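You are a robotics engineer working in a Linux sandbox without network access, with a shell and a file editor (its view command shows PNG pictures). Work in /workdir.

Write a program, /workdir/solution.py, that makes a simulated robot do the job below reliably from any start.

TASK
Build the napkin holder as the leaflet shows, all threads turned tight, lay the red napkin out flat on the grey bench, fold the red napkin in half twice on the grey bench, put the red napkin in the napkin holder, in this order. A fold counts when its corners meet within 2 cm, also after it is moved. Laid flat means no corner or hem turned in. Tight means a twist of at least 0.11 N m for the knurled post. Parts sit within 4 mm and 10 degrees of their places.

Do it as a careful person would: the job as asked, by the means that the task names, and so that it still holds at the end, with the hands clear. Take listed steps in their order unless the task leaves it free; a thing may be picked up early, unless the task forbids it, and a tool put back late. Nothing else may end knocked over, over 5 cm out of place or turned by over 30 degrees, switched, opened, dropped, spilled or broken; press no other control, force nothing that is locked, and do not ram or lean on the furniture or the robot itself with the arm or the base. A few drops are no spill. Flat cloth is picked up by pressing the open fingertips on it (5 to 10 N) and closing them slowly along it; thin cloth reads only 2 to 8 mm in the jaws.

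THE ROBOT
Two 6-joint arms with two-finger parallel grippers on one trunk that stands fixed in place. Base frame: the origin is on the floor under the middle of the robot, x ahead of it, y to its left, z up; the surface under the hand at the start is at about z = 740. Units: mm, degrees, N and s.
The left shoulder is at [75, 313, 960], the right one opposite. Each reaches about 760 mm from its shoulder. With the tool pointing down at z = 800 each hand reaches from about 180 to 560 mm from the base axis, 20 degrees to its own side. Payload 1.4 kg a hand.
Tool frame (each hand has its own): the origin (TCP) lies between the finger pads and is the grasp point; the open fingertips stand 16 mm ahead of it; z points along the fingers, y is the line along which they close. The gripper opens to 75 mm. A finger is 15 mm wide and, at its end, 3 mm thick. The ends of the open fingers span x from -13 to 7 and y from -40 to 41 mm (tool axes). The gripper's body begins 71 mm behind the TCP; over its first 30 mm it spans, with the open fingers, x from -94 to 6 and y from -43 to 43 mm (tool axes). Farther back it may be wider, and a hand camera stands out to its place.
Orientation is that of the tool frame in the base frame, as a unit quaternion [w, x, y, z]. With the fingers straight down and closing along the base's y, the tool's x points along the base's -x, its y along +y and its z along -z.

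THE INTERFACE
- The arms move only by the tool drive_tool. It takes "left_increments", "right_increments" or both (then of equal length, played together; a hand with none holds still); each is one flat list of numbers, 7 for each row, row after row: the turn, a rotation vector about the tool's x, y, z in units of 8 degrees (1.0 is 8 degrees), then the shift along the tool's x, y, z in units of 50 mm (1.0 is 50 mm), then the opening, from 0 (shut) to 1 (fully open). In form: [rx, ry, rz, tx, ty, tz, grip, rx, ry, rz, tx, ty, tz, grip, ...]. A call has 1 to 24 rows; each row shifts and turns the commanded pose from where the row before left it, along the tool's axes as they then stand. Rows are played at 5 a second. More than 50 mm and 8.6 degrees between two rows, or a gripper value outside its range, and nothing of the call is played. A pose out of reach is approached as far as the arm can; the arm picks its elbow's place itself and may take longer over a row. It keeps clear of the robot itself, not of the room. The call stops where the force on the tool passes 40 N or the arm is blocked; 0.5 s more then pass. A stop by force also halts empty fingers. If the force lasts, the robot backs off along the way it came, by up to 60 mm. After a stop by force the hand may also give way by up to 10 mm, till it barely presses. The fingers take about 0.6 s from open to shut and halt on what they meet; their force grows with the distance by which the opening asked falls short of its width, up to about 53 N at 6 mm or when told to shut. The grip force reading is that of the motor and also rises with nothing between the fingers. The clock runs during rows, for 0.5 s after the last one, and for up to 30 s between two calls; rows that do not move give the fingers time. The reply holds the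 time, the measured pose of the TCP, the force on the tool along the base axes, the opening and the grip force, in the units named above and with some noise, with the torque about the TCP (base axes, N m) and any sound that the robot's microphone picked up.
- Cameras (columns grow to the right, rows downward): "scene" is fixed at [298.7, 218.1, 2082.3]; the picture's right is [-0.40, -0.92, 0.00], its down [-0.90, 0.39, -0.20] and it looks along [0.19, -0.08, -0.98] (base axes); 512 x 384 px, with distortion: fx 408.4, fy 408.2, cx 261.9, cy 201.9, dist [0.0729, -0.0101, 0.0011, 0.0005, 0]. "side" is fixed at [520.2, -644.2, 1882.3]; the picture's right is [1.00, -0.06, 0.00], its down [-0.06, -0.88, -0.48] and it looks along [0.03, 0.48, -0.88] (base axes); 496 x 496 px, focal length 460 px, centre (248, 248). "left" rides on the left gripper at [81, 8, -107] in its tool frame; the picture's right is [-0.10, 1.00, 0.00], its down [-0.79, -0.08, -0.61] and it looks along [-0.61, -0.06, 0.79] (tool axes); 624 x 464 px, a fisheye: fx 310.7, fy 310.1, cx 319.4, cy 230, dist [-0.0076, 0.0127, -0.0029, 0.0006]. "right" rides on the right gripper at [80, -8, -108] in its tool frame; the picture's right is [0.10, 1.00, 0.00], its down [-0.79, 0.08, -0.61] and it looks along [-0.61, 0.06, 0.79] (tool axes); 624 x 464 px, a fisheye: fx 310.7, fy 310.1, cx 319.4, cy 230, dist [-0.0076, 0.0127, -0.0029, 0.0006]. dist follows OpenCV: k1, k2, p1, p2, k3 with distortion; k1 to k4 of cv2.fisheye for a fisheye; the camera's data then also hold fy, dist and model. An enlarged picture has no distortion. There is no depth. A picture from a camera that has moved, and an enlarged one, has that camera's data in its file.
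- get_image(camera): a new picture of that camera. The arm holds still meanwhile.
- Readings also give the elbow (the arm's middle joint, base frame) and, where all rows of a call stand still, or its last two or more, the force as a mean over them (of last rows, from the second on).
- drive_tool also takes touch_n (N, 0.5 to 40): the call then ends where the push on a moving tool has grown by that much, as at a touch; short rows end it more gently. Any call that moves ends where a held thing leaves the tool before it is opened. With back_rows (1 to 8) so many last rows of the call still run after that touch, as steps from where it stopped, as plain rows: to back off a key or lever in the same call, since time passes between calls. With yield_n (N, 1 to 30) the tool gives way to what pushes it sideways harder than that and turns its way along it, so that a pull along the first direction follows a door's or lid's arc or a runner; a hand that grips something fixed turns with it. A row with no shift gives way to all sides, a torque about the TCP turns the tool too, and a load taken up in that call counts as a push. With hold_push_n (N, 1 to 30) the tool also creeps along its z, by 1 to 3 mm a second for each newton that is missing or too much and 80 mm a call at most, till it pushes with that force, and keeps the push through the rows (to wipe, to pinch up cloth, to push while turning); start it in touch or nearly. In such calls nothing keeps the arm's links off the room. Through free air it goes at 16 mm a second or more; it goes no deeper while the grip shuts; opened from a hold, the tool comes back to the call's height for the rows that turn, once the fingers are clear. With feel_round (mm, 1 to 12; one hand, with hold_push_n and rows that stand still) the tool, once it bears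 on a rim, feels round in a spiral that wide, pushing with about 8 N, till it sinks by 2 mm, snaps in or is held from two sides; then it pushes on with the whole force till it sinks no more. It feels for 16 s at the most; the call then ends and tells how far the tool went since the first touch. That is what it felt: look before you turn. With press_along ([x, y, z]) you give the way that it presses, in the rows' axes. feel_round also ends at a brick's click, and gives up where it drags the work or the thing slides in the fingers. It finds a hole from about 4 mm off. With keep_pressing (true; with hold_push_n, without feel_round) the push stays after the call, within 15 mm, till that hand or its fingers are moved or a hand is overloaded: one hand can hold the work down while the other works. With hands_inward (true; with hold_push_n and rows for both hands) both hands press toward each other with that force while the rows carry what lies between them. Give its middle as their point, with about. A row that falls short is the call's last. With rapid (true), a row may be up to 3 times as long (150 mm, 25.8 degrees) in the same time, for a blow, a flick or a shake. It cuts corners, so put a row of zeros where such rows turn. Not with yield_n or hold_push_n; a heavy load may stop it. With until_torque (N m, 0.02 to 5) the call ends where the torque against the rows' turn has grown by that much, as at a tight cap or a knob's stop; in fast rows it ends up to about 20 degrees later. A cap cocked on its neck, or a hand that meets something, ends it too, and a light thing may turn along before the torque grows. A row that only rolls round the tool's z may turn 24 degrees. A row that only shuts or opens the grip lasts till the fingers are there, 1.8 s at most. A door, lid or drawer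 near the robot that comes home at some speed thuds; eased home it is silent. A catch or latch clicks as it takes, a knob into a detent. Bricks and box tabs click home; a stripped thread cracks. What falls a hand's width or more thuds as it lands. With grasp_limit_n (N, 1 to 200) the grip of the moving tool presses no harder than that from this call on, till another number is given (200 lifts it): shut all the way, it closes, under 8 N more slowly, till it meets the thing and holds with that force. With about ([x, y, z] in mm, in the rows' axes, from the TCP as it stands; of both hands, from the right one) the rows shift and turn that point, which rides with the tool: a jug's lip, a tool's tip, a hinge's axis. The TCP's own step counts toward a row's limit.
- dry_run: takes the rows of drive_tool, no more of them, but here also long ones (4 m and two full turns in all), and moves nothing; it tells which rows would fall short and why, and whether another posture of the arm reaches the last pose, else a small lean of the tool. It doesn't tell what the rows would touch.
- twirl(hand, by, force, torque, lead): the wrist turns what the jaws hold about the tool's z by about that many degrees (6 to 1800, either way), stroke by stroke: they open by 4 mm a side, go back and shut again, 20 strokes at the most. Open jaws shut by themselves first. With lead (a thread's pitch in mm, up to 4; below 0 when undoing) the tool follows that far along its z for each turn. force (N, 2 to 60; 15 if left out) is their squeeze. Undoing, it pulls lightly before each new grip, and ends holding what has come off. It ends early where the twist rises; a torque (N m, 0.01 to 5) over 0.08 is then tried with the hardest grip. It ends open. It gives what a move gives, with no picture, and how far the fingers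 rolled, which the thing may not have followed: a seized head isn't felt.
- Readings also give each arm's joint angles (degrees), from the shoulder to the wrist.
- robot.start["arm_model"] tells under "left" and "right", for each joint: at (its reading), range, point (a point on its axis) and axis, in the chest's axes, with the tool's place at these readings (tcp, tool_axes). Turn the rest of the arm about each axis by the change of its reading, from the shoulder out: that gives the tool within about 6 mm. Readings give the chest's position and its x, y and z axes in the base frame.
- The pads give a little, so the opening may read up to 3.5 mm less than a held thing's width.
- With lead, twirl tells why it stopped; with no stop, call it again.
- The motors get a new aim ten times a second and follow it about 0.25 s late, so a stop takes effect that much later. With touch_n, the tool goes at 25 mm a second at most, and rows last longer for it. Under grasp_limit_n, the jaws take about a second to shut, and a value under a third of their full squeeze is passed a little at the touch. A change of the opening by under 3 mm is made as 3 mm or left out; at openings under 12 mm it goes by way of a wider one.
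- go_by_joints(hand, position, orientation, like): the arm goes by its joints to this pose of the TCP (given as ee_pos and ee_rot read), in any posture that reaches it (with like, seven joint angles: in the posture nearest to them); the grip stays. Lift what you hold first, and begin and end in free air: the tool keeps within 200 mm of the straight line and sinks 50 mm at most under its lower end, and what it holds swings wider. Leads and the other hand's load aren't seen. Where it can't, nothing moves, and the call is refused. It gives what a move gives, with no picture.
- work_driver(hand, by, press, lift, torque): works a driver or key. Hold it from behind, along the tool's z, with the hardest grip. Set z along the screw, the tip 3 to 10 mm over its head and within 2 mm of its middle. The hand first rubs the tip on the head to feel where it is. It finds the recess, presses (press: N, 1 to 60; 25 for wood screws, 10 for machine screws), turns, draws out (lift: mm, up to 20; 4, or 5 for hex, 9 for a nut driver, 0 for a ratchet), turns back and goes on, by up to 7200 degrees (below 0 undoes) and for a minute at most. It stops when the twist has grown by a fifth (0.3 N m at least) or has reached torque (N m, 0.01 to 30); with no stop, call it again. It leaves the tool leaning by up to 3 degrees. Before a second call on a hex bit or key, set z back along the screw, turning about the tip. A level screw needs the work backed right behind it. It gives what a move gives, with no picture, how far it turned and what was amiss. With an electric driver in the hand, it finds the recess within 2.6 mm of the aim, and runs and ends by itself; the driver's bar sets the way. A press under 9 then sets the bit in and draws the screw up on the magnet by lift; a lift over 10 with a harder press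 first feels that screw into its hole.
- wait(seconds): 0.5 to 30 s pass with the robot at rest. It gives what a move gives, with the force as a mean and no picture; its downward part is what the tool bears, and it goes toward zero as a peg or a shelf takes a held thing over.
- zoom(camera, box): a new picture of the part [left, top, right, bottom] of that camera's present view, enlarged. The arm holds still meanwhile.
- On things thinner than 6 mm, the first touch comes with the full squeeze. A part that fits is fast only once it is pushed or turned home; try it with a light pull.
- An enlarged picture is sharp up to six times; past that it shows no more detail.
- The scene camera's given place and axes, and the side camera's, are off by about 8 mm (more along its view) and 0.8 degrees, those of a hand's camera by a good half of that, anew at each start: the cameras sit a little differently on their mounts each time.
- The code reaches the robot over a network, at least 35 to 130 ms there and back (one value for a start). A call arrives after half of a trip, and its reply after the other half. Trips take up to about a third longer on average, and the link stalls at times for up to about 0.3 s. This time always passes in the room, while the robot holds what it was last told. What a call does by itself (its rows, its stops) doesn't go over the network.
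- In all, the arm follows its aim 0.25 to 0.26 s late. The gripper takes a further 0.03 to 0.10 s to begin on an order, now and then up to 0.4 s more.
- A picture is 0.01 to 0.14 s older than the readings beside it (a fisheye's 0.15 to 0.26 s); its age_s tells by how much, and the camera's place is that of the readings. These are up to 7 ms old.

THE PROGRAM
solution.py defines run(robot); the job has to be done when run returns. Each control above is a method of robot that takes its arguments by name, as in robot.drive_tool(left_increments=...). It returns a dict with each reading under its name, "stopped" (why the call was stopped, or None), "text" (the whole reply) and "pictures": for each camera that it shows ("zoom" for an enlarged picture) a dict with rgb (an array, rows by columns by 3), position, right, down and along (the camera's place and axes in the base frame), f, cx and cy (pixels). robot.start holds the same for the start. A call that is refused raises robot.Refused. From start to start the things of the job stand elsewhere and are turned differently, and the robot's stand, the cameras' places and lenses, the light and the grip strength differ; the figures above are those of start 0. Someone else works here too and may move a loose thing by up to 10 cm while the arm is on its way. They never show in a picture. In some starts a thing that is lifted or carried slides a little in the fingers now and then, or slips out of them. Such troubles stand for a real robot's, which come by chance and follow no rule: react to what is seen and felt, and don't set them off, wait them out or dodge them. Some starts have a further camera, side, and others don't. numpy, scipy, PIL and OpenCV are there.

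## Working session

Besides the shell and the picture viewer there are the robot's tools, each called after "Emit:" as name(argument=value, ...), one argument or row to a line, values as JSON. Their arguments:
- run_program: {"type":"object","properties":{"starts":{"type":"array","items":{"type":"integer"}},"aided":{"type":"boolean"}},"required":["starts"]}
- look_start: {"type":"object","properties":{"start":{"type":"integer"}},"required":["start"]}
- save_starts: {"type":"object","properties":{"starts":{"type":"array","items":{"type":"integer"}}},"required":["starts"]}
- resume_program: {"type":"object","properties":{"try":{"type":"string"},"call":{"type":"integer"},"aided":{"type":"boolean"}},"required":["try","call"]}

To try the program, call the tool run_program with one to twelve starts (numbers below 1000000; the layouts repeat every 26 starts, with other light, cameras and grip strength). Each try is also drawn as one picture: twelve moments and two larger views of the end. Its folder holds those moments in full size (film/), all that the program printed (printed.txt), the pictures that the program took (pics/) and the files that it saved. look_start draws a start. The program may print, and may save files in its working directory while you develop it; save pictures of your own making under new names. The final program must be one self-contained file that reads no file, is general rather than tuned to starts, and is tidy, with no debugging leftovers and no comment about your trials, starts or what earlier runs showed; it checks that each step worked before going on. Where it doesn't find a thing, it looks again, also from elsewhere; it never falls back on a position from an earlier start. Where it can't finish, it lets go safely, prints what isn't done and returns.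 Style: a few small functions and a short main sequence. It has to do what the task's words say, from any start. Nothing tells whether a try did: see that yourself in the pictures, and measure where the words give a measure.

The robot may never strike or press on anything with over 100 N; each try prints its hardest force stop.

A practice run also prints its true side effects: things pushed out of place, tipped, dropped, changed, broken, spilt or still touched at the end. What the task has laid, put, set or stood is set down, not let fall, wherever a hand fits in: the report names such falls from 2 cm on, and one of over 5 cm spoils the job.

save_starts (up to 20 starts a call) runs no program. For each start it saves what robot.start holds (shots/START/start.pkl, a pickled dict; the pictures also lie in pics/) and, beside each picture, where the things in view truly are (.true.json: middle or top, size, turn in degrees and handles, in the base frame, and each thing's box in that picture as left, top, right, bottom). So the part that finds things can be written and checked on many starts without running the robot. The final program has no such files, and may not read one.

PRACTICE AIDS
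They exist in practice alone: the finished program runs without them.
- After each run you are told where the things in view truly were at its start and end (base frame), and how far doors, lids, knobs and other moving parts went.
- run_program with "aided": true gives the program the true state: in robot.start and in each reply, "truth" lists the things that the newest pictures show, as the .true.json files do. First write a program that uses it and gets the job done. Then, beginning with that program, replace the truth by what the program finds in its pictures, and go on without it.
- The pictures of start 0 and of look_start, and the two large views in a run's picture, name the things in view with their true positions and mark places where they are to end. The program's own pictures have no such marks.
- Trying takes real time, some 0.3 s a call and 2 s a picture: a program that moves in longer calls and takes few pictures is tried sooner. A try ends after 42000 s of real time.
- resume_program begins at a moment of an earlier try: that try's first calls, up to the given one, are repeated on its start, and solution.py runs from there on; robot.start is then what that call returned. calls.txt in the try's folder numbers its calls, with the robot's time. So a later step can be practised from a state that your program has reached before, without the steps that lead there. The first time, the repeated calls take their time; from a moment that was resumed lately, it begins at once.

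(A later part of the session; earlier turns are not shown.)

```bash
cd /workdir && cat src/c_plan.py src/a_vision.py
```

```text
# ---------------------------------------------------------------- the room, and ways through it

TRUNK = [Block(shift(0, 0, 822), (148, 420, 22), 21), Block(shift(0, 0, 1000), (0, 0, 600), 45)]
TRUNK += [Block(shift(60, y, 900), (0, 0, 80), 68) for y in (-300, 300)]


class Room:
    """What is known of the bench and the things on it."""

    def __init__(self, robot):
        self.rig = Rig(robot)
        self.bench = self.holder = self.board = None
        self.parts, self.heap, self.clutter = [], [], []
        self.mishaps, self.chance = 0, np.random.default_rng(0)

    def whims(self, shape):
        """Random additions to the scores of plans, so that after mishaps other plans get their turn."""
        return self.chance.normal(0, min(self.mishaps, 4), shape)

    def fixtures(self):
        """The bench, and walls that may stand beside and behind it."""
        x, y = BENCH_SIZE / 2
        return [Block(self.bench @ shift(z=-200), (x, y, 200)), Block(self.bench @ shift(y=y + 215), (2000, 200, 2000)),
                Block(self.bench @ shift(x=x + 200), (200, 2000, 2000))]

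    def obstacles(self, without=()):
        blocks = self.fixtures() + self.heap + self.clutter
        if self.holder is not None:
            blocks += [Block(self.holder, (HOLDER_HALF, HOLDER_HALF, HOLDER_TOP)), Block(self.board, (*BOARD_HALF, BOARD_TOP))]
            blocks += [capsule(*carry(self.board, [(x, y, 5), (x, y, 24)]), 8) for x in (-35, 35) for y in (-22, 140)]
            blocks += [capsule(*carry(self.holder, [(x, y, 5), (x, y, SOCKET_TOP - 6)]), 7)
                       for x in (-SOCKET_X, SOCKET_X) for y in (-SOCKET_Y, SOCKET_Y)]
            blocks += [Block(self.holder @ shift(y=SLOT_Y), (39, 6, SLOT_TOP)), Block(self.board @ shift(y=-128), (24, 7, 22))]
            blocks += [Block(self.holder @ shift(x, STUD_Y), (0, 0, STUD_TOP - 3), 3) for x in (-STUD_X, STUD_X)]
            blocks += [Block(self.board @ shift(x, -75), (0, 0, 16), 3) for x in (-41, 41)]
        for part in self.parts:
            if part not in without and part.pose is not None:
                blocks += part.blocks()
        return blocks

    def clearance(self, hand, tools, width=None, without=(), other=None, load=True):
        """For each tool pose, the least distance from the hand and its load to anything else."""
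        tools = np.asarray(tools).reshape(-1, 4, 4)
        balls = hand_balls(hand.opening if width is None else width)
        if hand.part is not None and load:
            balls = np.r_[balls, place_balls(hand.grasp, hand.part.balls)]
        points, least = place_balls(tools, balls)[..., :3], trunk_gap(hand, tools, balls)
        for block in self.obstacles([*without, hand.part]):
            near = norm(tools[:, :3, 3] - block.centre) < block.reach + 340
            if near.any():
                least[near] = np.minimum(least[near], (block.distance(points[near]) - balls[:, 3]).min(1))
        partner = self.rig.other(hand)
        if other is not False:
            theirs = arm_balls(partner, partner.aim if other is None else other) + [0, 0, 0, 20]
            theirs = theirs[theirs[:, 3] > 29]
            least = np.minimum(least, (norm(points[:, balls[:, 3] > 9, None] - theirs[:, :3])
                                       - balls[balls[:, 3] > 9, 3:] - theirs[:, 3]).min((1, 2)))
        return least


def place_balls(poses, balls):
    """Balls carried by one or many poses."""
    centres = balls[:, :3] @ np.swapaxes(poses[..., :3, :3], -1, -2) + poses[..., None, :3, 3]
    return np.concatenate([centres, np.broadcast_to(balls[:, 3:], (*centres.shape[:-1], 1))], -1)


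def trunk_gap(hand, tools, balls):
    """The room left to the robot's own trunk, which it keeps clear of by its motors' readings."""
    points = place_balls(hand.motors(tools), balls)[..., :3]
    return np.min([block.distance(points) - balls[:, 3] for block in TRUNK], (0, -1))


def ball_gap(a, b):
    """The least distance from one or many sets of balls to another."""
    return (norm(a[..., None, :3] - b[:, :3]) - a[..., None, 3] - b[:, 3]).min((-1, -2))


def arm_balls(hand, tool, width=None):
    upper, fore, wrist, _ = arm_frames(hand.side, hand.joints(tool))
    links = np.r_[np.linspace(at(upper), at(fore), 5), np.linspace(at(fore), at(wrist), 5)]
    return np.r_[place_balls(tool, hand_balls(hand.opening if width is None else width)), np.c_[links, np.full(10, 64.0)]]


def route(room, hand, goal, margin):
    """A free way through the air to the goal, as poses."""
    start = hand.aim
    ends = room.clearance(hand, [start, goal])
    best, best_gap = None, -np.inf
    aside, chance = hand.side * 110 * Y + 40 * Z, room.chance
    ways = [(0, 0, 0), (50 * Z, 50 * Z, 0), (0, 90 * Z, 0), (90 * Z, 0, 0), (110 * Z, 110 * Z, 0), (0, aside, 0), (aside, 0, 0), (aside, aside, 0),
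            (-80 * start[:3, 2], 0, 0), (0, -80 * goal[:3, 2], 0), (-80 * start[:3, 2], -80 * goal[:3, 2], 0), (60 * Z, 60 * Z, 1), (0, 0, 1)]
    ways += [(chance.normal(aside / 3, 60) * (i % 3 != 0), chance.normal(aside / 3, 60) * (i % 3 != 1), i % 2) for i in range(90)]
    for leave, arrive, by_home in ways:
        stops = [moved(start, leave), *[rest_pose(hand)] * by_home, moved(goal, arrive)]
        if np.any(hand.slack(stops) < np.minimum(0.5, hand.slack([start, *[start] * by_home, goal]) - 0.1)):
            continue
        path = hand.line(stops[0]) if np.any(leave) else []
        for a, b in zip(stops, stops[1:]):
            path += hand.arc(b, a)
        path += hand.line(goal, start=stops[-1]) if np.any(arrive) else []
        dense = [blend(a, b, share) for a, b in zip([start] + path, path) for share in (0.5, 1.0)]
        gone = np.array([[apart(p, end)[0] for end in (start, goal)] for p in dense])
        wanted = np.minimum(margin, (ends - 2 + 0.15 * gone).min(1))
        gap = (room.clearance(hand, dense) - wanted).min()
        if gap > best_gap:
            best, best_gap = path, gap
        if gap >= 0:
            break
    if best_gap < 4 - margin:
        raise Mishap(f"no free way for the {hand.name} hand to {at(goal).round()}")
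    return best


def travel(room, hand, goal, opening=None):
    """Move a hand through the air; where it is held up, it tries a wider way."""
    for margin in (12, 30, 50):
        path = route(room, hand, goal, margin)
        hand.follow(path + path[-1:], opening)
        if np.all(np.array(apart(hand.pose, goal)) < np.array((9, 2.2)) * (1 if margin == 12 else 1.6)):
            return
        hand.command = hand.read.copy()
    raise Mishap(f"the {hand.name} hand is blocked")


def rest_pose(hand):
    return shift(290, 340 * hand.side, 960) @ DOWN


def park_pose(room, hand):
    """A pose far to the hand's own side, clear of the walls."""
    for y, yaw in ((470, 30), (470, 0), (445, 0), (420, 0), (395, 0), (370, 0)):
        tool = shift(200, y * hand.side, 980) @ turn(Z, yaw * hand.side) @ DOWN
        balls = place_balls(tool, hand_balls(JAW_SPAN))
        if min((wall.distance(balls[:, :3]) - balls[:, 3]).min() for wall in room.fixtures()) > 20:
            break
    return tool


def park(room, *hands):
    """Move hands out of the scene camera's way."""
    for hand in hands:
        if apart(hand.aim, park_pose(room, hand))[0] > 15:
            travel(room, hand, park_pose(room, hand))


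def attitudes(tilts=(0, 15, 30, 45), step=15):
    """Tool orientations that lean from straight down by the given angles."""
    leans = [np.eye(4)] * (0 in tilts) + [turn(turn(Z, a)[:3, 0], t) for t in tilts if t for a in range(0, 360, 30)]
    return np.array([lean @ turn(Z, yaw) @ DOWN for lean in leans for yaw in range(0, 360, step)])


ATTITUDES = attitudes((0, 15, 30, 45, 60, 75))


def lookouts(room, hand, point, distances, lowest=850.0, gaze=(-0.3, 0, 1)):
    """Free, reachable tool poses whose camera has the point in the open part of its picture."""
    tools = np.concatenate([ATTITUDES] * len(distances))
    sight = np.repeat(distances, len(ATTITUDES))[:, None] * unit(gaze) + at(hand.mount)
    tools[:, :3, 3] = point - np.einsum("nij,nj->ni", tools[:, :3, :3], sight)
    tools = tools[(hand.slack(tools) > 5) & (tools[:, 2, 3] > lowest)]
    return tools[room.clearance(hand, tools, JAW_SPAN if hand.part is None else None) > 25] if len(tools) else tools


def gaze_of(hand, tools, point):
    return unit(point - (tools @ hand.mount)[..., :3, 3])


def look_at(room, hand, point, distance, along=-Z, lowest=850.0):
    """Move a hand's camera so that it sees the point along about the given direction."""
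    for stretch in (1.0, 1.3, 1.7, 2.3):
        tools = lookouts(room, hand, point, [distance * stretch], lowest)
        if len(tools):
            effort = np.abs(hand.joints(tools) - hand.joints(hand.aim)).sum(1)
            travel(room, hand, tools[np.argmax(gaze_of(hand, tools, point) @ unit(along) - effort / 1500)])
            return hand.picture()
    raise Mishap(f"the {hand.name} hand cannot look at {point.round()}")


# ---------------------------------------------------------------- fitting shapes to pictures

class Solid:
    """A convex piece of a thing. `look` names the colour that sets it off; with None it only hides."""

    def __init__(self, points, look=None, hides=True):
        self.points, self.look, self.hides = np.asarray(points, float), look, hides

    def placed(self, t, look=None):
        return Solid(carry(t, self.points), look, self.hides)

    def outline(self):
        """Ends of the silhouette's edges as seen from the origin, and their outward normals."""
        rays = unit(self.points)
        axis = unit(rays.mean(0))
        for _ in range(30):
            if (rays @ axis).min() > 0.08:
                break
            axis = unit(axis + 0.1 * rays[(rays @ axis).argmin()])
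        flat = rays @ frame((0, 0, 0), axis, np.eye(3)[np.abs(axis).argmin()])[:3, :3]
        order = cv2.convexHull(np.float32(1000 * flat[:, :2] / flat[:, 2:]), returnPoints=False)[:, 0]
        start, end = self.points[order], self.points[np.roll(order, -1)]
        return start, end, unit(np.cross(end, start))


def box(x, y, z):
    return np.array(list(itertools.product(x, y, z)), float)


def rod(a, b, radius, sides=20):
    a, b = np.asarray(a, float), np.asarray(b, float)
    axes = frame(a, b - a, np.eye(3)[np.abs(b - a).argmin()])[:3, :2]
    angles = np.linspace(0, 2 * np.pi, sides, endpoint=False)
    ring = radius * 1.008 * np.c_[np.cos(angles), np.sin(angles)] @ axes.T
    return np.r_[a + ring, b + ring]


def tone(view, look):
    """A picture that is high where the given look is."""
    if look not in view.tones:
        r, g, b = np.log(cv2.GaussianBlur(view.rgb.astype(np.float32), (0, 0), 0.7) + 20).transpose(2, 0, 1)
        colour = 1.3 * np.hypot(r - g, g - b)
        view.tones[look] = {"wood": colour, "metal": -colour, "dark": -(r + g + b) / 4 - colour, "teal": (g + b) / 2 - r}[look]
    return view.tones[look]


class Unknown:
    """A pose to be estimated: a guess and its uncertainty along and about its own axes."""

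    def __init__(self, guess, mm, degrees):
        self.guess = guess
        self.spread = np.maximum(np.r_[np.broadcast_to(mm, 3), np.broadcast_to(degrees, 3)], 1e-3)
        self.step = np.zeros(6)

    @property
    def value(self):
        return self.guess @ twist(self.step * self.spread)


def resolve(chain):
    out = np.eye(4)
    for link in chain:
        out = out @ (link.value if isinstance(link, Unknown) else link)
    return out


class Sight:
    """A shape in a picture. The camera's pose and the shape's are products of poses and Unknowns."""

    def __init__(self, view, camera, body, solids, screens=()):
        self.view, self.camera, self.body, self.solids, self.screens = view, camera, body, solids, screens

    def relation(self):
        return inv(resolve(self.camera)) @ resolve(self.body)

    def contour(self, spacing):
        """Points of the unhidden silhouette in the camera's frame, with tangents, normals and looks."""
        to_camera = inv(resolve(self.camera))
        solids = [s.placed(to_camera @ resolve(self.body), s.look) for s in self.solids]
        solids += [s.placed(to_camera @ resolve(chain)) for chain, shape in self.screens for s in shape]
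        solids = [s for s in solids if s.points[:, 2].max() > 5]
        outlines = [s.outline() for s in solids]
        found = [np.zeros((0, 11))]
        for index, (solid, (start, end, normal)) in enumerate(zip(solids, outlines)):
            if solid.look:
                ends = np.cumsum(norm(unit(end) - unit(start))) * self.view.focal[0]
                marks = np.arange(0.5 * spacing, ends[-1], max(spacing, ends[-1] / 400))
                place = np.interp(marks, np.r_[0, ends], np.arange(len(ends) + 1))
                k = place.astype(int)
                points = start[k] + (end[k] - start[k]) * (place - k)[:, None]
                found.append(np.c_[points, unit(end[k] - start[k]), normal[k], np.full((len(k), 2), [index, LOOKS.index(solid.look)])])
        found = np.concatenate(found)
        keep = self.view.inside(self.view.pixels(found[:, :3]), 4)
        for index, (solid, (_, _, normal)) in enumerate(zip(solids, outlines)):
            if solid.hides:
                gap = (unit(found[:, :3]) @ normal.T).max(1)
                keep &= (found[:, 9] == index) | (gap > (1.5 if solid.look else 3.0) / self.view.focal[0])
        found = found[keep]
        return found[:, :3], found[:, 3:6], found[:, 6:9], found[:, 10].astype(int)

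    def search(self, reach):
        """Look for each silhouette point's edge within `reach` pixels of where it is expected."""
        points, tangents, normals, looks = self.contour(4.0)
        self.expected = len(points)
        steps = np.arange(-np.ceil(reach) - 2, np.ceil(reach) + 2.5)
        rays = unit(points)[:, None] + normals[:, None] * steps[:, None] / self.view.focal[0]
        pixels = self.view.pixels(rays)
        profile = np.zeros(rays.shape[:2])
        for look in set(looks):
            profile[looks == look] = sample(tone(self.view, LOOKS[look]), pixels[looks == look])
        drop = (profile[:, :-2] - profile[:, 2:]) * self.view.inside(pixels[:, 1:-1])
        peak = (drop[:, 1:-1] >= drop[:, :-2]) & (drop[:, 1:-1] > drop[:, 2:]) & (drop[:, 1:-1] > 0.05)
        score = peak * np.sqrt(np.clip(drop[:, 1:-1], 0, 0.4)) * (1 - 0.5 * (steps[2:-2] / (reach + 1)) ** 2)
        good = np.flatnonzero(score.max(1, initial=0) > 0)
        k = score[good].argmax(1) + 1
        a, b, c = (drop[good, k + i] for i in (-1, 0, 1))
        offset = steps[k + 1] + 0.5 * (a - c) / (a - 2 * b + c - 1e-9)
        self.rays = unit(unit(points[good]) + normals[good] * offset[:, None] / self.view.focal[0])
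        back = inv(self.relation())
        self.points, self.tangents = carry(back, points[good]), tangents[good] @ back[:3, :3].T
        self.pixel_size = norm(points[good]) / self.view.focal[0]
        self.noise = np.hypot(0.5, 0.25 / self.pixel_size)

    def misses(self):
        """Distances in pixels from the found edges to the shape's outline."""
        t = self.relation()
        normals = unit(np.cross(self.tangents @ t[:3, :3].T, carry(t, self.points)))
        return (normals * self.rays).sum(1) * self.view.focal[0]

    def matched(self):
        return int((np.abs(self.misses()) < 2.5 * self.noise).sum())


LOOKS = ("wood", "metal", "dark", "teal")


def fit(sights, unknowns, reaches):
    """Move the Unknowns till the outlines lie on the pictures' edges; returns the share that do."""
    for reach in reaches:
        for sight in sights:
            sight.search(reach)
        noise = np.concatenate([s.noise for s in sights])
        for _ in range(3):
            misses = np.concatenate([s.misses() for s in sights])
            slopes = []
            for unknown, axis in itertools.product(unknowns, range(6)):
                unknown.step[axis] += 0.01
                slopes.append((np.concatenate([s.misses() for s in sights]) - misses) / 0.01)
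                unknown.step[axis] -= 0.01
            scale = np.hypot(1.5 * noise, 0.3 * reach)
            weight = 1 / (1 + (misses / scale) ** 2) ** 2 / (2 * scale) ** 2
            slopes, steps = np.array(slopes), np.concatenate([u.step for u in unknowns])
            spread = np.linalg.inv((slopes * weight) @ slopes.T + np.eye(len(steps)))
            steps -= spread @ ((slopes * weight) @ misses + steps)
            for i, unknown in enumerate(unknowns):
                own = slice(6 * i, 6 * i + 6)
                unknown.step, unknown.covariance = steps[own], spread[own, own] * np.outer(unknown.spread, unknown.spread)
    return sum(s.matched() for s in sights) / max(20, sum(s.expected for s in sights))


def trace(sights, name):
    pass
```

```bash
cd /workdir && cat src/e_parts.py
```

```text
# ---------------------------------------------------------------- the parts

def grips_along(place, width, spins=(0,), leans=(0,), depth=4.0):
    """(Tool pose, width, depth) of grips across a rod or edge that runs along the place's y, `depth` ahead of the TCP."""
    return [(place @ turn(Y, spin) @ turn(X, lean) @ turn(Z, yaw) @ DOWN @ shift(z=-depth), width, depth)
            for spin in spins for lean in leans for yaw in (90, -90)]


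class Kind:
    """A sort of part. Its frame has its foot at the origin and z up as it stands in the holder."""

    def __init__(self, name, solids, hulls, grips, last_grips, turns, rests, mouth):
        self.name, self.solids, self.hulls, self.rests, self.mouth = name, solids, hulls, rests, mouth
        self.look, self.points = solids[0].look, np.concatenate([s.points for s in solids])
        self.middle = (self.points.min(0) + self.points.max(0)) / 2
        self.balls = np.array([[*carry(centre, p), max(radius, 3)] for centre, half, radius in hulls
                               for p in box(*(np.linspace(-h, h, int(h / 6) + 1 + (h > 3)) * (h > 3) for h in half))])
        grips = last_grips + [(grip, width, depth) for grip, width, depth in grips if ball_gap(
            place_balls(grip, hand_balls(width)), self.balls + np.outer(self.balls[:, 3] > width / 2 + 2, (0, 0, 0, 4))) > -1.5]
        self.grips, self.widths, self.depths = (np.array(column) for column in zip(*grips))
        self.last = len(last_grips)
        self.turns = np.array([turn(Z, a) for a in turns])


def post_kind():
    solids = [Solid(rod((0, 0, 0), (0, 0, 42), 7.8), "dark"), Solid(rod((0, 0, 42), (0, 0, 55.8), 12.3), "dark")]
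    hulls = [(shift(z=24), (0, 0, 16), 8), (shift(z=49), (0, 0, 0), 13)]
    spins = range(0, 360, 15)
    grips = [g for z, depth in ((10, 9), (18, 9), (26, 9), (13, 13), (24, 13))
             for g in grips_along(shift(z=z) @ turn(X, 90), 15.6, range(0, 360, 10), (0, 15, -15, 30, -30, 45, -45), depth)]
    grips += grips_along(shift(z=48) @ turn(X, 90), 24.8, spins, (0, -20, 20, -40), 10)
    last = [(shift(z=52) @ turn(Z, a) @ DOWN, 24.8, 0) for a in spins]
    rests = [shift(z=13) @ turn(Y, 85) @ shift(z=-28), shift(z=2), shift(z=58) @ turn(Y, 180)]
    return Kind("post", solids, hulls, grips, last, spins, rests, STUD_TOP - HOLDER_TOP)


def rail_kind():
    bend = np.radians(np.linspace(0, 90, 5))
    half = np.r_[[[0, SOCKET_Y, 0]], np.c_[0 * bend, SOCKET_Y - 14 + 14 * np.cos(bend), 42 + 14 * np.sin(bend)]]
    wire = np.r_[half, half[::-1] * [1, -1, 1]]
    solids = [Solid(rod(a, b, 2.9, 10), "dark") for a, b in zip(wire, wire[1:])]
    hulls = [(shift(z=56), (0, 76, 0), 3)] + [(shift(y=y, z=27), (0, 0, 24), 3) for y in (-SOCKET_Y, SOCKET_Y)]
    grips = [g for y in (-52, 52) for g in grips_along(shift(y=y, z=56), 6, (0, 20, -20, 40, -40), (0, 20, -20, 35, -35, 50, -50))]
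    grips += [g for y in (-52, 52, -62, 62, -26, 26, 0) for g in grips_along(shift(y=y, z=56), 6, (90, -90, 70, -70, 110, -110), (0, 20, -20, 35, -35), 13)]
    last = grips_along(shift(z=56), 6, (0, 7, -7, 14, -14), (0, 15, -15, 30, -30, 42, -42))
    rests = [shift(z=3) @ turn(Y, 90) @ shift(z=-28)]
    return Kind("rail", solids, hulls, grips, last, (0, 180), rests, SOCKET_TOP - HOLDER_TOP)


def plate_kind():
    solids = [Solid((box((-1, 1), (-34, 34), (1, 39))[:, None] + unit(box(*[(-1, 0, 1)] * 3))).reshape(-1, 3), "teal")]
    hulls = [(shift(z=20), (0, 33, 18), 2)]
    grips = [g for s in (1, -1) for g in grips_along(shift(y=25 * s, z=32), 4, (0,), np.array((0, 15, 30, 45, 60, 75)) * -s, 10)]
    grips += [g for y in (-24, 24) for g in grips_along(shift(y=y, z=20), 40, (90, -90), (0, 15, -15, 30, -30), 14)]
    last = [g for y in (0, 8, -8, 18, -18) for g in grips_along(shift(y=y, z=30), 4, (0,), (0, 15, -15, 30, -30, 45, -45), 6)]
    rests = [shift(z=2) @ turn(Y, 90) @ shift(z=-20)]
    return Kind("name plate", solids, hulls, grips, last, (0, 180), rests, SLOT_TOP - HOLDER_TOP)


POST, RAIL, PLATE = post_kind(), rail_kind(), plate_kind()


class Part:
    """One part: where it is, its seat in the holder's frame, and its stand, if it has one, in the board's."""

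    def __init__(self, kind, seat, stand=None):
        self.kind, self.seat, self.stand, self.balls = kind, seat, stand, kind.balls
        self.pose, self.fast, self.on_board = None, False, stand is not None

    def blocks(self):
        return [Block(self.pose @ centre, half, radius) for centre, half, radius in self.kind.hulls]

    @property
    def middle(self):
        return carry(self.pose, self.kind.middle)


def list_parts(room):
    """The parts in the leaflet's order; rails and plate stand in their places on the board."""
    posts = [Part(POST, shift(x, STUD_Y, HOLDER_TOP)) for x in (-STUD_X, STUD_X)]
    rails = [Part(RAIL, shift(s * SOCKET_X, 0, HOLDER_TOP), shift(35 * s, 59, BOARD_TOP)) for s in (1, -1)]
    plate = Part(PLATE, shift(0, SLOT_Y, HOLDER_TOP) @ turn(Z, 90), shift(0, -128, BOARD_TOP) @ turn(Z, 90))
    room.parts = posts + rails + [plate]
    place_board(room, room.board)


# ---------------------------------------------------------------- finding the parts and what else is on the bench

def shaded(plan, view, balls):
    """The cells of a plan that balls hide from the camera."""
    mask, camera = np.zeros(plan.seen.shape, np.uint8), at(view.pose)
    for ball in balls[balls[:, 2] < camera[2] - 30]:
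        scale = (plan.points[0, 0, 2] - camera[2]) / (ball[2] - camera[2])
        row, column = plan.cells(camera + (ball[:3] - camera) * scale)
        cv2.circle(mask, (int(column), int(row)), int((ball[3] * 1.15 + 3) * scale / plan.cell), 1, -1)
    return mask > 0


def bench_plan(room, view, z, cell):
    """A plan of the bench top, in which what the arms hide counts as unseen."""
    corners = carry(room.bench, box(*np.outer(BENCH_SIZE / 2, (-1, 1)), (0,)))
    shown = view.on_level(box((0, view.size[0] - 1), (0, view.size[1] - 1), (0,))[:, :2], z) if view.hand is None else corners
    plan = Plan(view, z, np.maximum(corners.min(0), shown.min(0)), np.minimum(corners.max(0), shown.max(0)), cell)
    arms = np.concatenate([arm_balls(hand, hand.pose) for hand in room.rig.hands if hand is not view.hand])
    plan.seen &= within(plan.points, room.bench, BENCH_SIZE / 2 - 4) & ~shaded(plan, view, arms)
    return plan


def disc(radius):
    return cv2.getStructuringElement(cv2.MORPH_ELLIPSE, (2 * int(radius) + 1,) * 2)


def heap_blocks(plan, mask, height):
    """Boxes round the large patches of a mask."""
    mask = cv2.morphologyEx(cv2.morphologyEx(np.uint8(mask), cv2.MORPH_CLOSE, disc(16 / plan.cell)), cv2.MORPH_OPEN, disc(20 / plan.cell))
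    blocks = []
    for contour in cv2.findContours(mask, cv2.RETR_EXTERNAL, cv2.CHAIN_APPROX_SIMPLE)[0]:
        if cv2.contourArea(contour) * plan.cell ** 2 > 6000:
            middle, size, angle = cv2.minAreaRect(np.float32(plan.place(contour[:, 0, ::-1])))
            blocks.append(Block(flat_pose(*middle, angle), (*(np.array(size) / 2 - 25), height - 30), 30))
    return blocks


def find_clutter(room):
    """Note the napkin's heap and whatever else stands on the bench as obstacles."""
    plan = bench_plan(room, room.rig.overview(), BENCH_Z, 5.0)
    room.grey = np.median(plan.logs[plan.seen], 0)
    red, yellow, light = bench_colours(plan, room.bench)
    rough = ndimage.maximum_filter(light, 3) - ndimage.minimum_filter(light, 3)
    free = ndimage.binary_erosion(plan.seen, iterations=4) & ~within(plan.points, room.holder, HOLDER_HALF + 15)
    free &= ~within(plan.points, room.board, BOARD_HALF + 15)
    napkin, teal = free & (red > 0.3) & (red > 1.8 * yellow), free & (red < -0.2)
    others = free & ((np.hypot(red, yellow) > 0.2) | (rough > 0.22)) & ~ndimage.binary_dilation(napkin | teal, iterations=5)
    room.heap = heap_blocks(plan, napkin, 34)
    room.clutter = heap_blocks(plan, teal, 90) + heap_blocks(plan, others, 280)


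def template(kind, lying, ray, cell):
    """Weights that are positive on a part's outline as seen along a ray, and negative just round it."""
    span = int((np.ptp(kind.points, axis=0).max() / 2 + 30) / cell)
    mask = np.zeros((2 * span + 1,) * 2, np.uint8)
    for solid in kind.solids:
        points = carry(lying, solid.points)
        flat = points[:, :2] - np.outer(points[:, 2] - 10, ray[:2] / ray[2])
        cv2.fillConvexPoly(mask, cv2.convexHull(np.int32(16 * (flat[:, ::-1] / cell + span))), 1, shift=4)
    band = cv2.dilate(mask, disc(7 / cell)) - mask
    return np.float32(mask / mask.sum() - band / band.sum())


def likeness(room, plan, look):
    """For each cell of a plan, from 0 to 1, how much it looks like a teal or a dark grey thing."""
    logs = plan.logs - room.grey
    red, yellow = logs[..., 0] - logs[..., 1], logs[..., 1] - logs[..., 2]
    if look == "teal":
        return np.clip(-red / 0.25, 0, 1)
    dark = np.clip(-3 * logs.mean(-1) - 1.3, 0, 1) * np.clip(2.2 - 8 * np.hypot(red, yellow), 0, 1)
    return cv2.morphologyEx(np.float32(dark), cv2.MORPH_CLOSE, disc(3 / plan.cell))


def spots(room, part, view):
    """The likeliest poses of a part that lies loose in a picture, and how well each fits."""
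    kind, plan = part.kind, bench_plan(room, view, BENCH_Z + 12, 1.5)
    known = [place_balls(p.pose, p.balls) for p in room.parts if p is not part and p.pose is not None and p.kind.look == kind.look]
    known.append(place_balls(room.holder, np.c_[SLOT_MARK, np.full(len(SLOT_MARK), 10)]))
    known += [place_balls(view.tool, hand_balls(view.width))] if view.hand else []
    score = np.float32(np.where(shaded(plan, view, np.concatenate(known)), 0.3, likeness(room, plan, kind.look)) * plan.seen)
    ways = [(turn(Z, yaw) @ rest, 0.7 if i else 1) for i, rest in enumerate(kind.rests) for yaw in range(0, 1 if i else 360, 6)]
    ray = unit(plan.points[plan.seen].mean(0) - at(view.pose))
    best, which = np.zeros(score.shape), np.zeros(score.shape, int)
    for i, (lying, weight) in enumerate(ways):
        fits = weight * cv2.filter2D(score, -1, template(kind, lying, ray, plan.cell), borderType=cv2.BORDER_CONSTANT)
        best, which = np.maximum(best, fits), np.where(fits > best, i, which)
    found = []
    for cell in sorted(map(tuple, np.argwhere((best == ndimage.maximum_filter(best, 21)) & (best > 0.3))), key=lambda cell: -best[cell])[:3]:
        guess = flat_pose(*plan.place(cell), 0) @ ways[which[cell]][0]
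        rise = carry(bedded(room, kind, guess), kind.middle)[2] - carry(guess, kind.middle)[2]
        found.append((best[cell], bedded(room, kind, moved(guess, rise * ray / ray[2]))))
    return found


def bedded(room, kind, where):
    """The pose near a given one in which a loose part rests on the bench and the boards."""
    skin = np.concatenate([np.linspace(*np.split(s.points, 2), 12) for s in kind.solids]).reshape(-1, 3)
    middle, axis = carry(where, kind.middle), np.cross(where[:3, 2], Z)
    best = (np.inf, None)
    for angle in range(-24, 25) if norm(axis) > 0.5 else [0]:
        tilted = pose(middle) @ turn(axis, angle) @ pose(-middle) @ where
        points = carry(tilted, skin)
        floor = BENCH_Z + BOARD_TOP * within(points, room.board, BOARD_HALF) + HOLDER_TOP * within(points, room.holder, HOLDER_HALF)
        lift = (floor - points[:, 2]).max()
        if lift < best[0]:
            best = (lift, moved(tilted, lift * Z))
    return best[1]


def screens(room, view, camera, but):
    """What may hide a part from a camera: the hands, the boards' fittings and the other parts."""
    out = [([room.holder], HOLDER[1:]), ([room.board], BOARD[1:])] + own_hand(view, camera)
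    out += [([hand.pose], gripper(hand.width)) for hand in room.rig.hands if view.hand and hand is not view.hand]
    out += [([p.pose], p.kind.solids) for p in room.parts if p is not but and p.pose is not None]
    far = norm(but.middle - at(view.pose)) + 20
    return [(chain, [s for s in solids if norm(carry(resolve(chain), s.points) - at(view.pose)).min() < far]) for chain, solids in out]


def enlarge(room, view, part, margin):
    kind = part.kind
    return room.rig.zoom(view, carry(part.pose, kind.points + margin * np.sign(kind.points - kind.middle)), 104 if view.hand else 86)


def match(room, part, near, mm, degrees, axes=np.eye(4)):
    """How well a picture shows a part near its pose, which is doubtful by so much along and about the axes; and the pose that fits best."""
    middle, chance = pose(part.middle, axes), np.random.default_rng(0)
    camera = [near.tool, near.hand.mount] if near.hand else [near.pose]
    hiding, reach = screens(room, near, camera, part), 2 * np.max(mm) * near.focal[0] / norm(part.middle - at(near.pose))
    whole = len(Sight(near, camera, [part.pose], part.kind.solids).contour(4.0)[0])
    best = (0.0, part.pose)
    for attempt in range(8):
        guess = Unknown(middle, mm, degrees)
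        guess.step = chance.normal(0, 0.6 * (attempt > 1), 6)
        sight = Sight(near, camera, [guess, inv(middle) @ part.pose], part.kind.solids, hiding)
        share = fit([sight], [guess], np.geomspace(np.clip(reach / (3 if attempt else 1), 6, 90), 2, 10))
        share *= min(1, sight.expected / max(40, 0.2 * whole))
        if share > best[0]:
            best, _t = (share, resolve(sight.body)), sight
        if best[0] > 0.8 or (attempt > 1 and best[0] < 0.3):
            break
    trace(_t if best[0] else sight, f"{part.kind.name} {best[0]:.2f} a{attempt}")
    return best


def measure(room, part, view, mm, degrees, axes=np.eye(4), least=0.62):
    """Correct a part's pose from a picture; tells whether it was seen."""
    share, found = match(room, part, enlarge(room, view, part, 2 * np.max(mm) + 3), mm, degrees, axes)
    if share > least:
        part.pose = found
        print("      ", truth_of(room, part))
    return share > least


def sight_board(room, view, guess):
    """How well a hand's camera shows the parts board near a pose, and the pose that fits best."""
    camera, board = [view.tool, view.hand.mount], Unknown(guess, (7, 7, 3), (1.5, 1.5, 2.5))
    sight = Sight(view, camera, [board], BOARD, own_hand(view, camera))
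    share = fit([sight], [board], WIDE_SEARCH[2:])
    trace(sight, f"board {share:.2f}")
    return share, board.value


def right_way_up(view, plate):
    """Of the two poses that fit a name plate's outline, the one with the pale lettering in its upper half."""
    lettering = box((0,), np.linspace(-24, 24, 25), np.linspace(23, 30, 6))
    return min((plate, plate @ shift(z=40) @ turn(X, 180)), key=lambda t: sample(tone(view, "teal"), view.project(carry(t, lettering))[None]).mean())


def spot(room, part, view, whole):
    """Look for a loose part in a picture, which is all or a piece of the whole; tells whether it was seen."""
    last, best = part.pose, (1.1, None)
    for likely, part.pose in spots(room, part, view):
        near = enlarge(room, whole, part, 13)
        share, found = match(room, part, near, (2, 2, 2), (5, 5, 6))
        found = found if share > 0.62 else part.pose
        found = right_way_up(near, found) if part.kind is PLATE else found
        best = max(best, (likely + share, bedded(room, part.kind, found)), key=lambda option: option[0])
        if best[0] > 1.3:
            break
    part.pose = last if best[1] is None else best[1]
    return best[1] is not None


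def search(room, part):
    """Find a loose part: first round where it was, then all over the bench, last with the hands' cameras."""
    rig, last = room.rig, room.board if part.pose is None else part.pose
    park(room, *rig.hands)
    places = [room.board @ part.stand, room.holder @ part.seat] if part.stand is not None else []
    for place in places:
        part.pose, part.on_board = place, place is places[0]
        if measure(room, part, rig.overview(), (4, 4, 1), (2, 2, 3), least=0.3 if part.kind is PLATE else 0.62):
            part.pose = place
            return
    part.pose = None
    for by_hand, centre in itertools.product((False, True), [at(last), *carry(room.bench, box((-200, 160), (380, 0, -380), (0,)))]):
        if by_hand:
            view = whole = look_at(room, rig.left if centre[1] > 0 else rig.right, centre * [1, 1, 0] + BENCH_Z * Z, 330)
        else:
            whole = rig.overview()
            view = rig.zoom(whole, centre * [1, 1, 0] + box((-250, 250), (-250, 250), (BENCH_Z,)))
        if spot(room, part, view, whole):
            return
    part.pose = last
    raise Mishap(f"a {part.kind.name} is nowhere to be seen")


def place_holder(room, seen):
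    room.holder = flat_pose(*at(seen)[:2], heading(seen[:3, 0]))
    for part in room.parts:
        if part.fast:
            part.pose = room.holder @ part.seat


def place_board(room, board):
    room.board = board
    for part in room.parts:
        if part.on_board:
            part.pose = board @ part.stand


def relocate(room):
    """Look anew at the whole bench, where things may have been moved."""
    holder, board = find_boards(room)
    if np.any(np.array(apart(holder, room.holder)) > (8, 2)):
        place_holder(room, holder)
    if np.any(np.array(apart(board, room.board)) > (8, 2.5)):
        place_board(room, board)
    park(room, *room.rig.hands)
    find_clutter(room)
```

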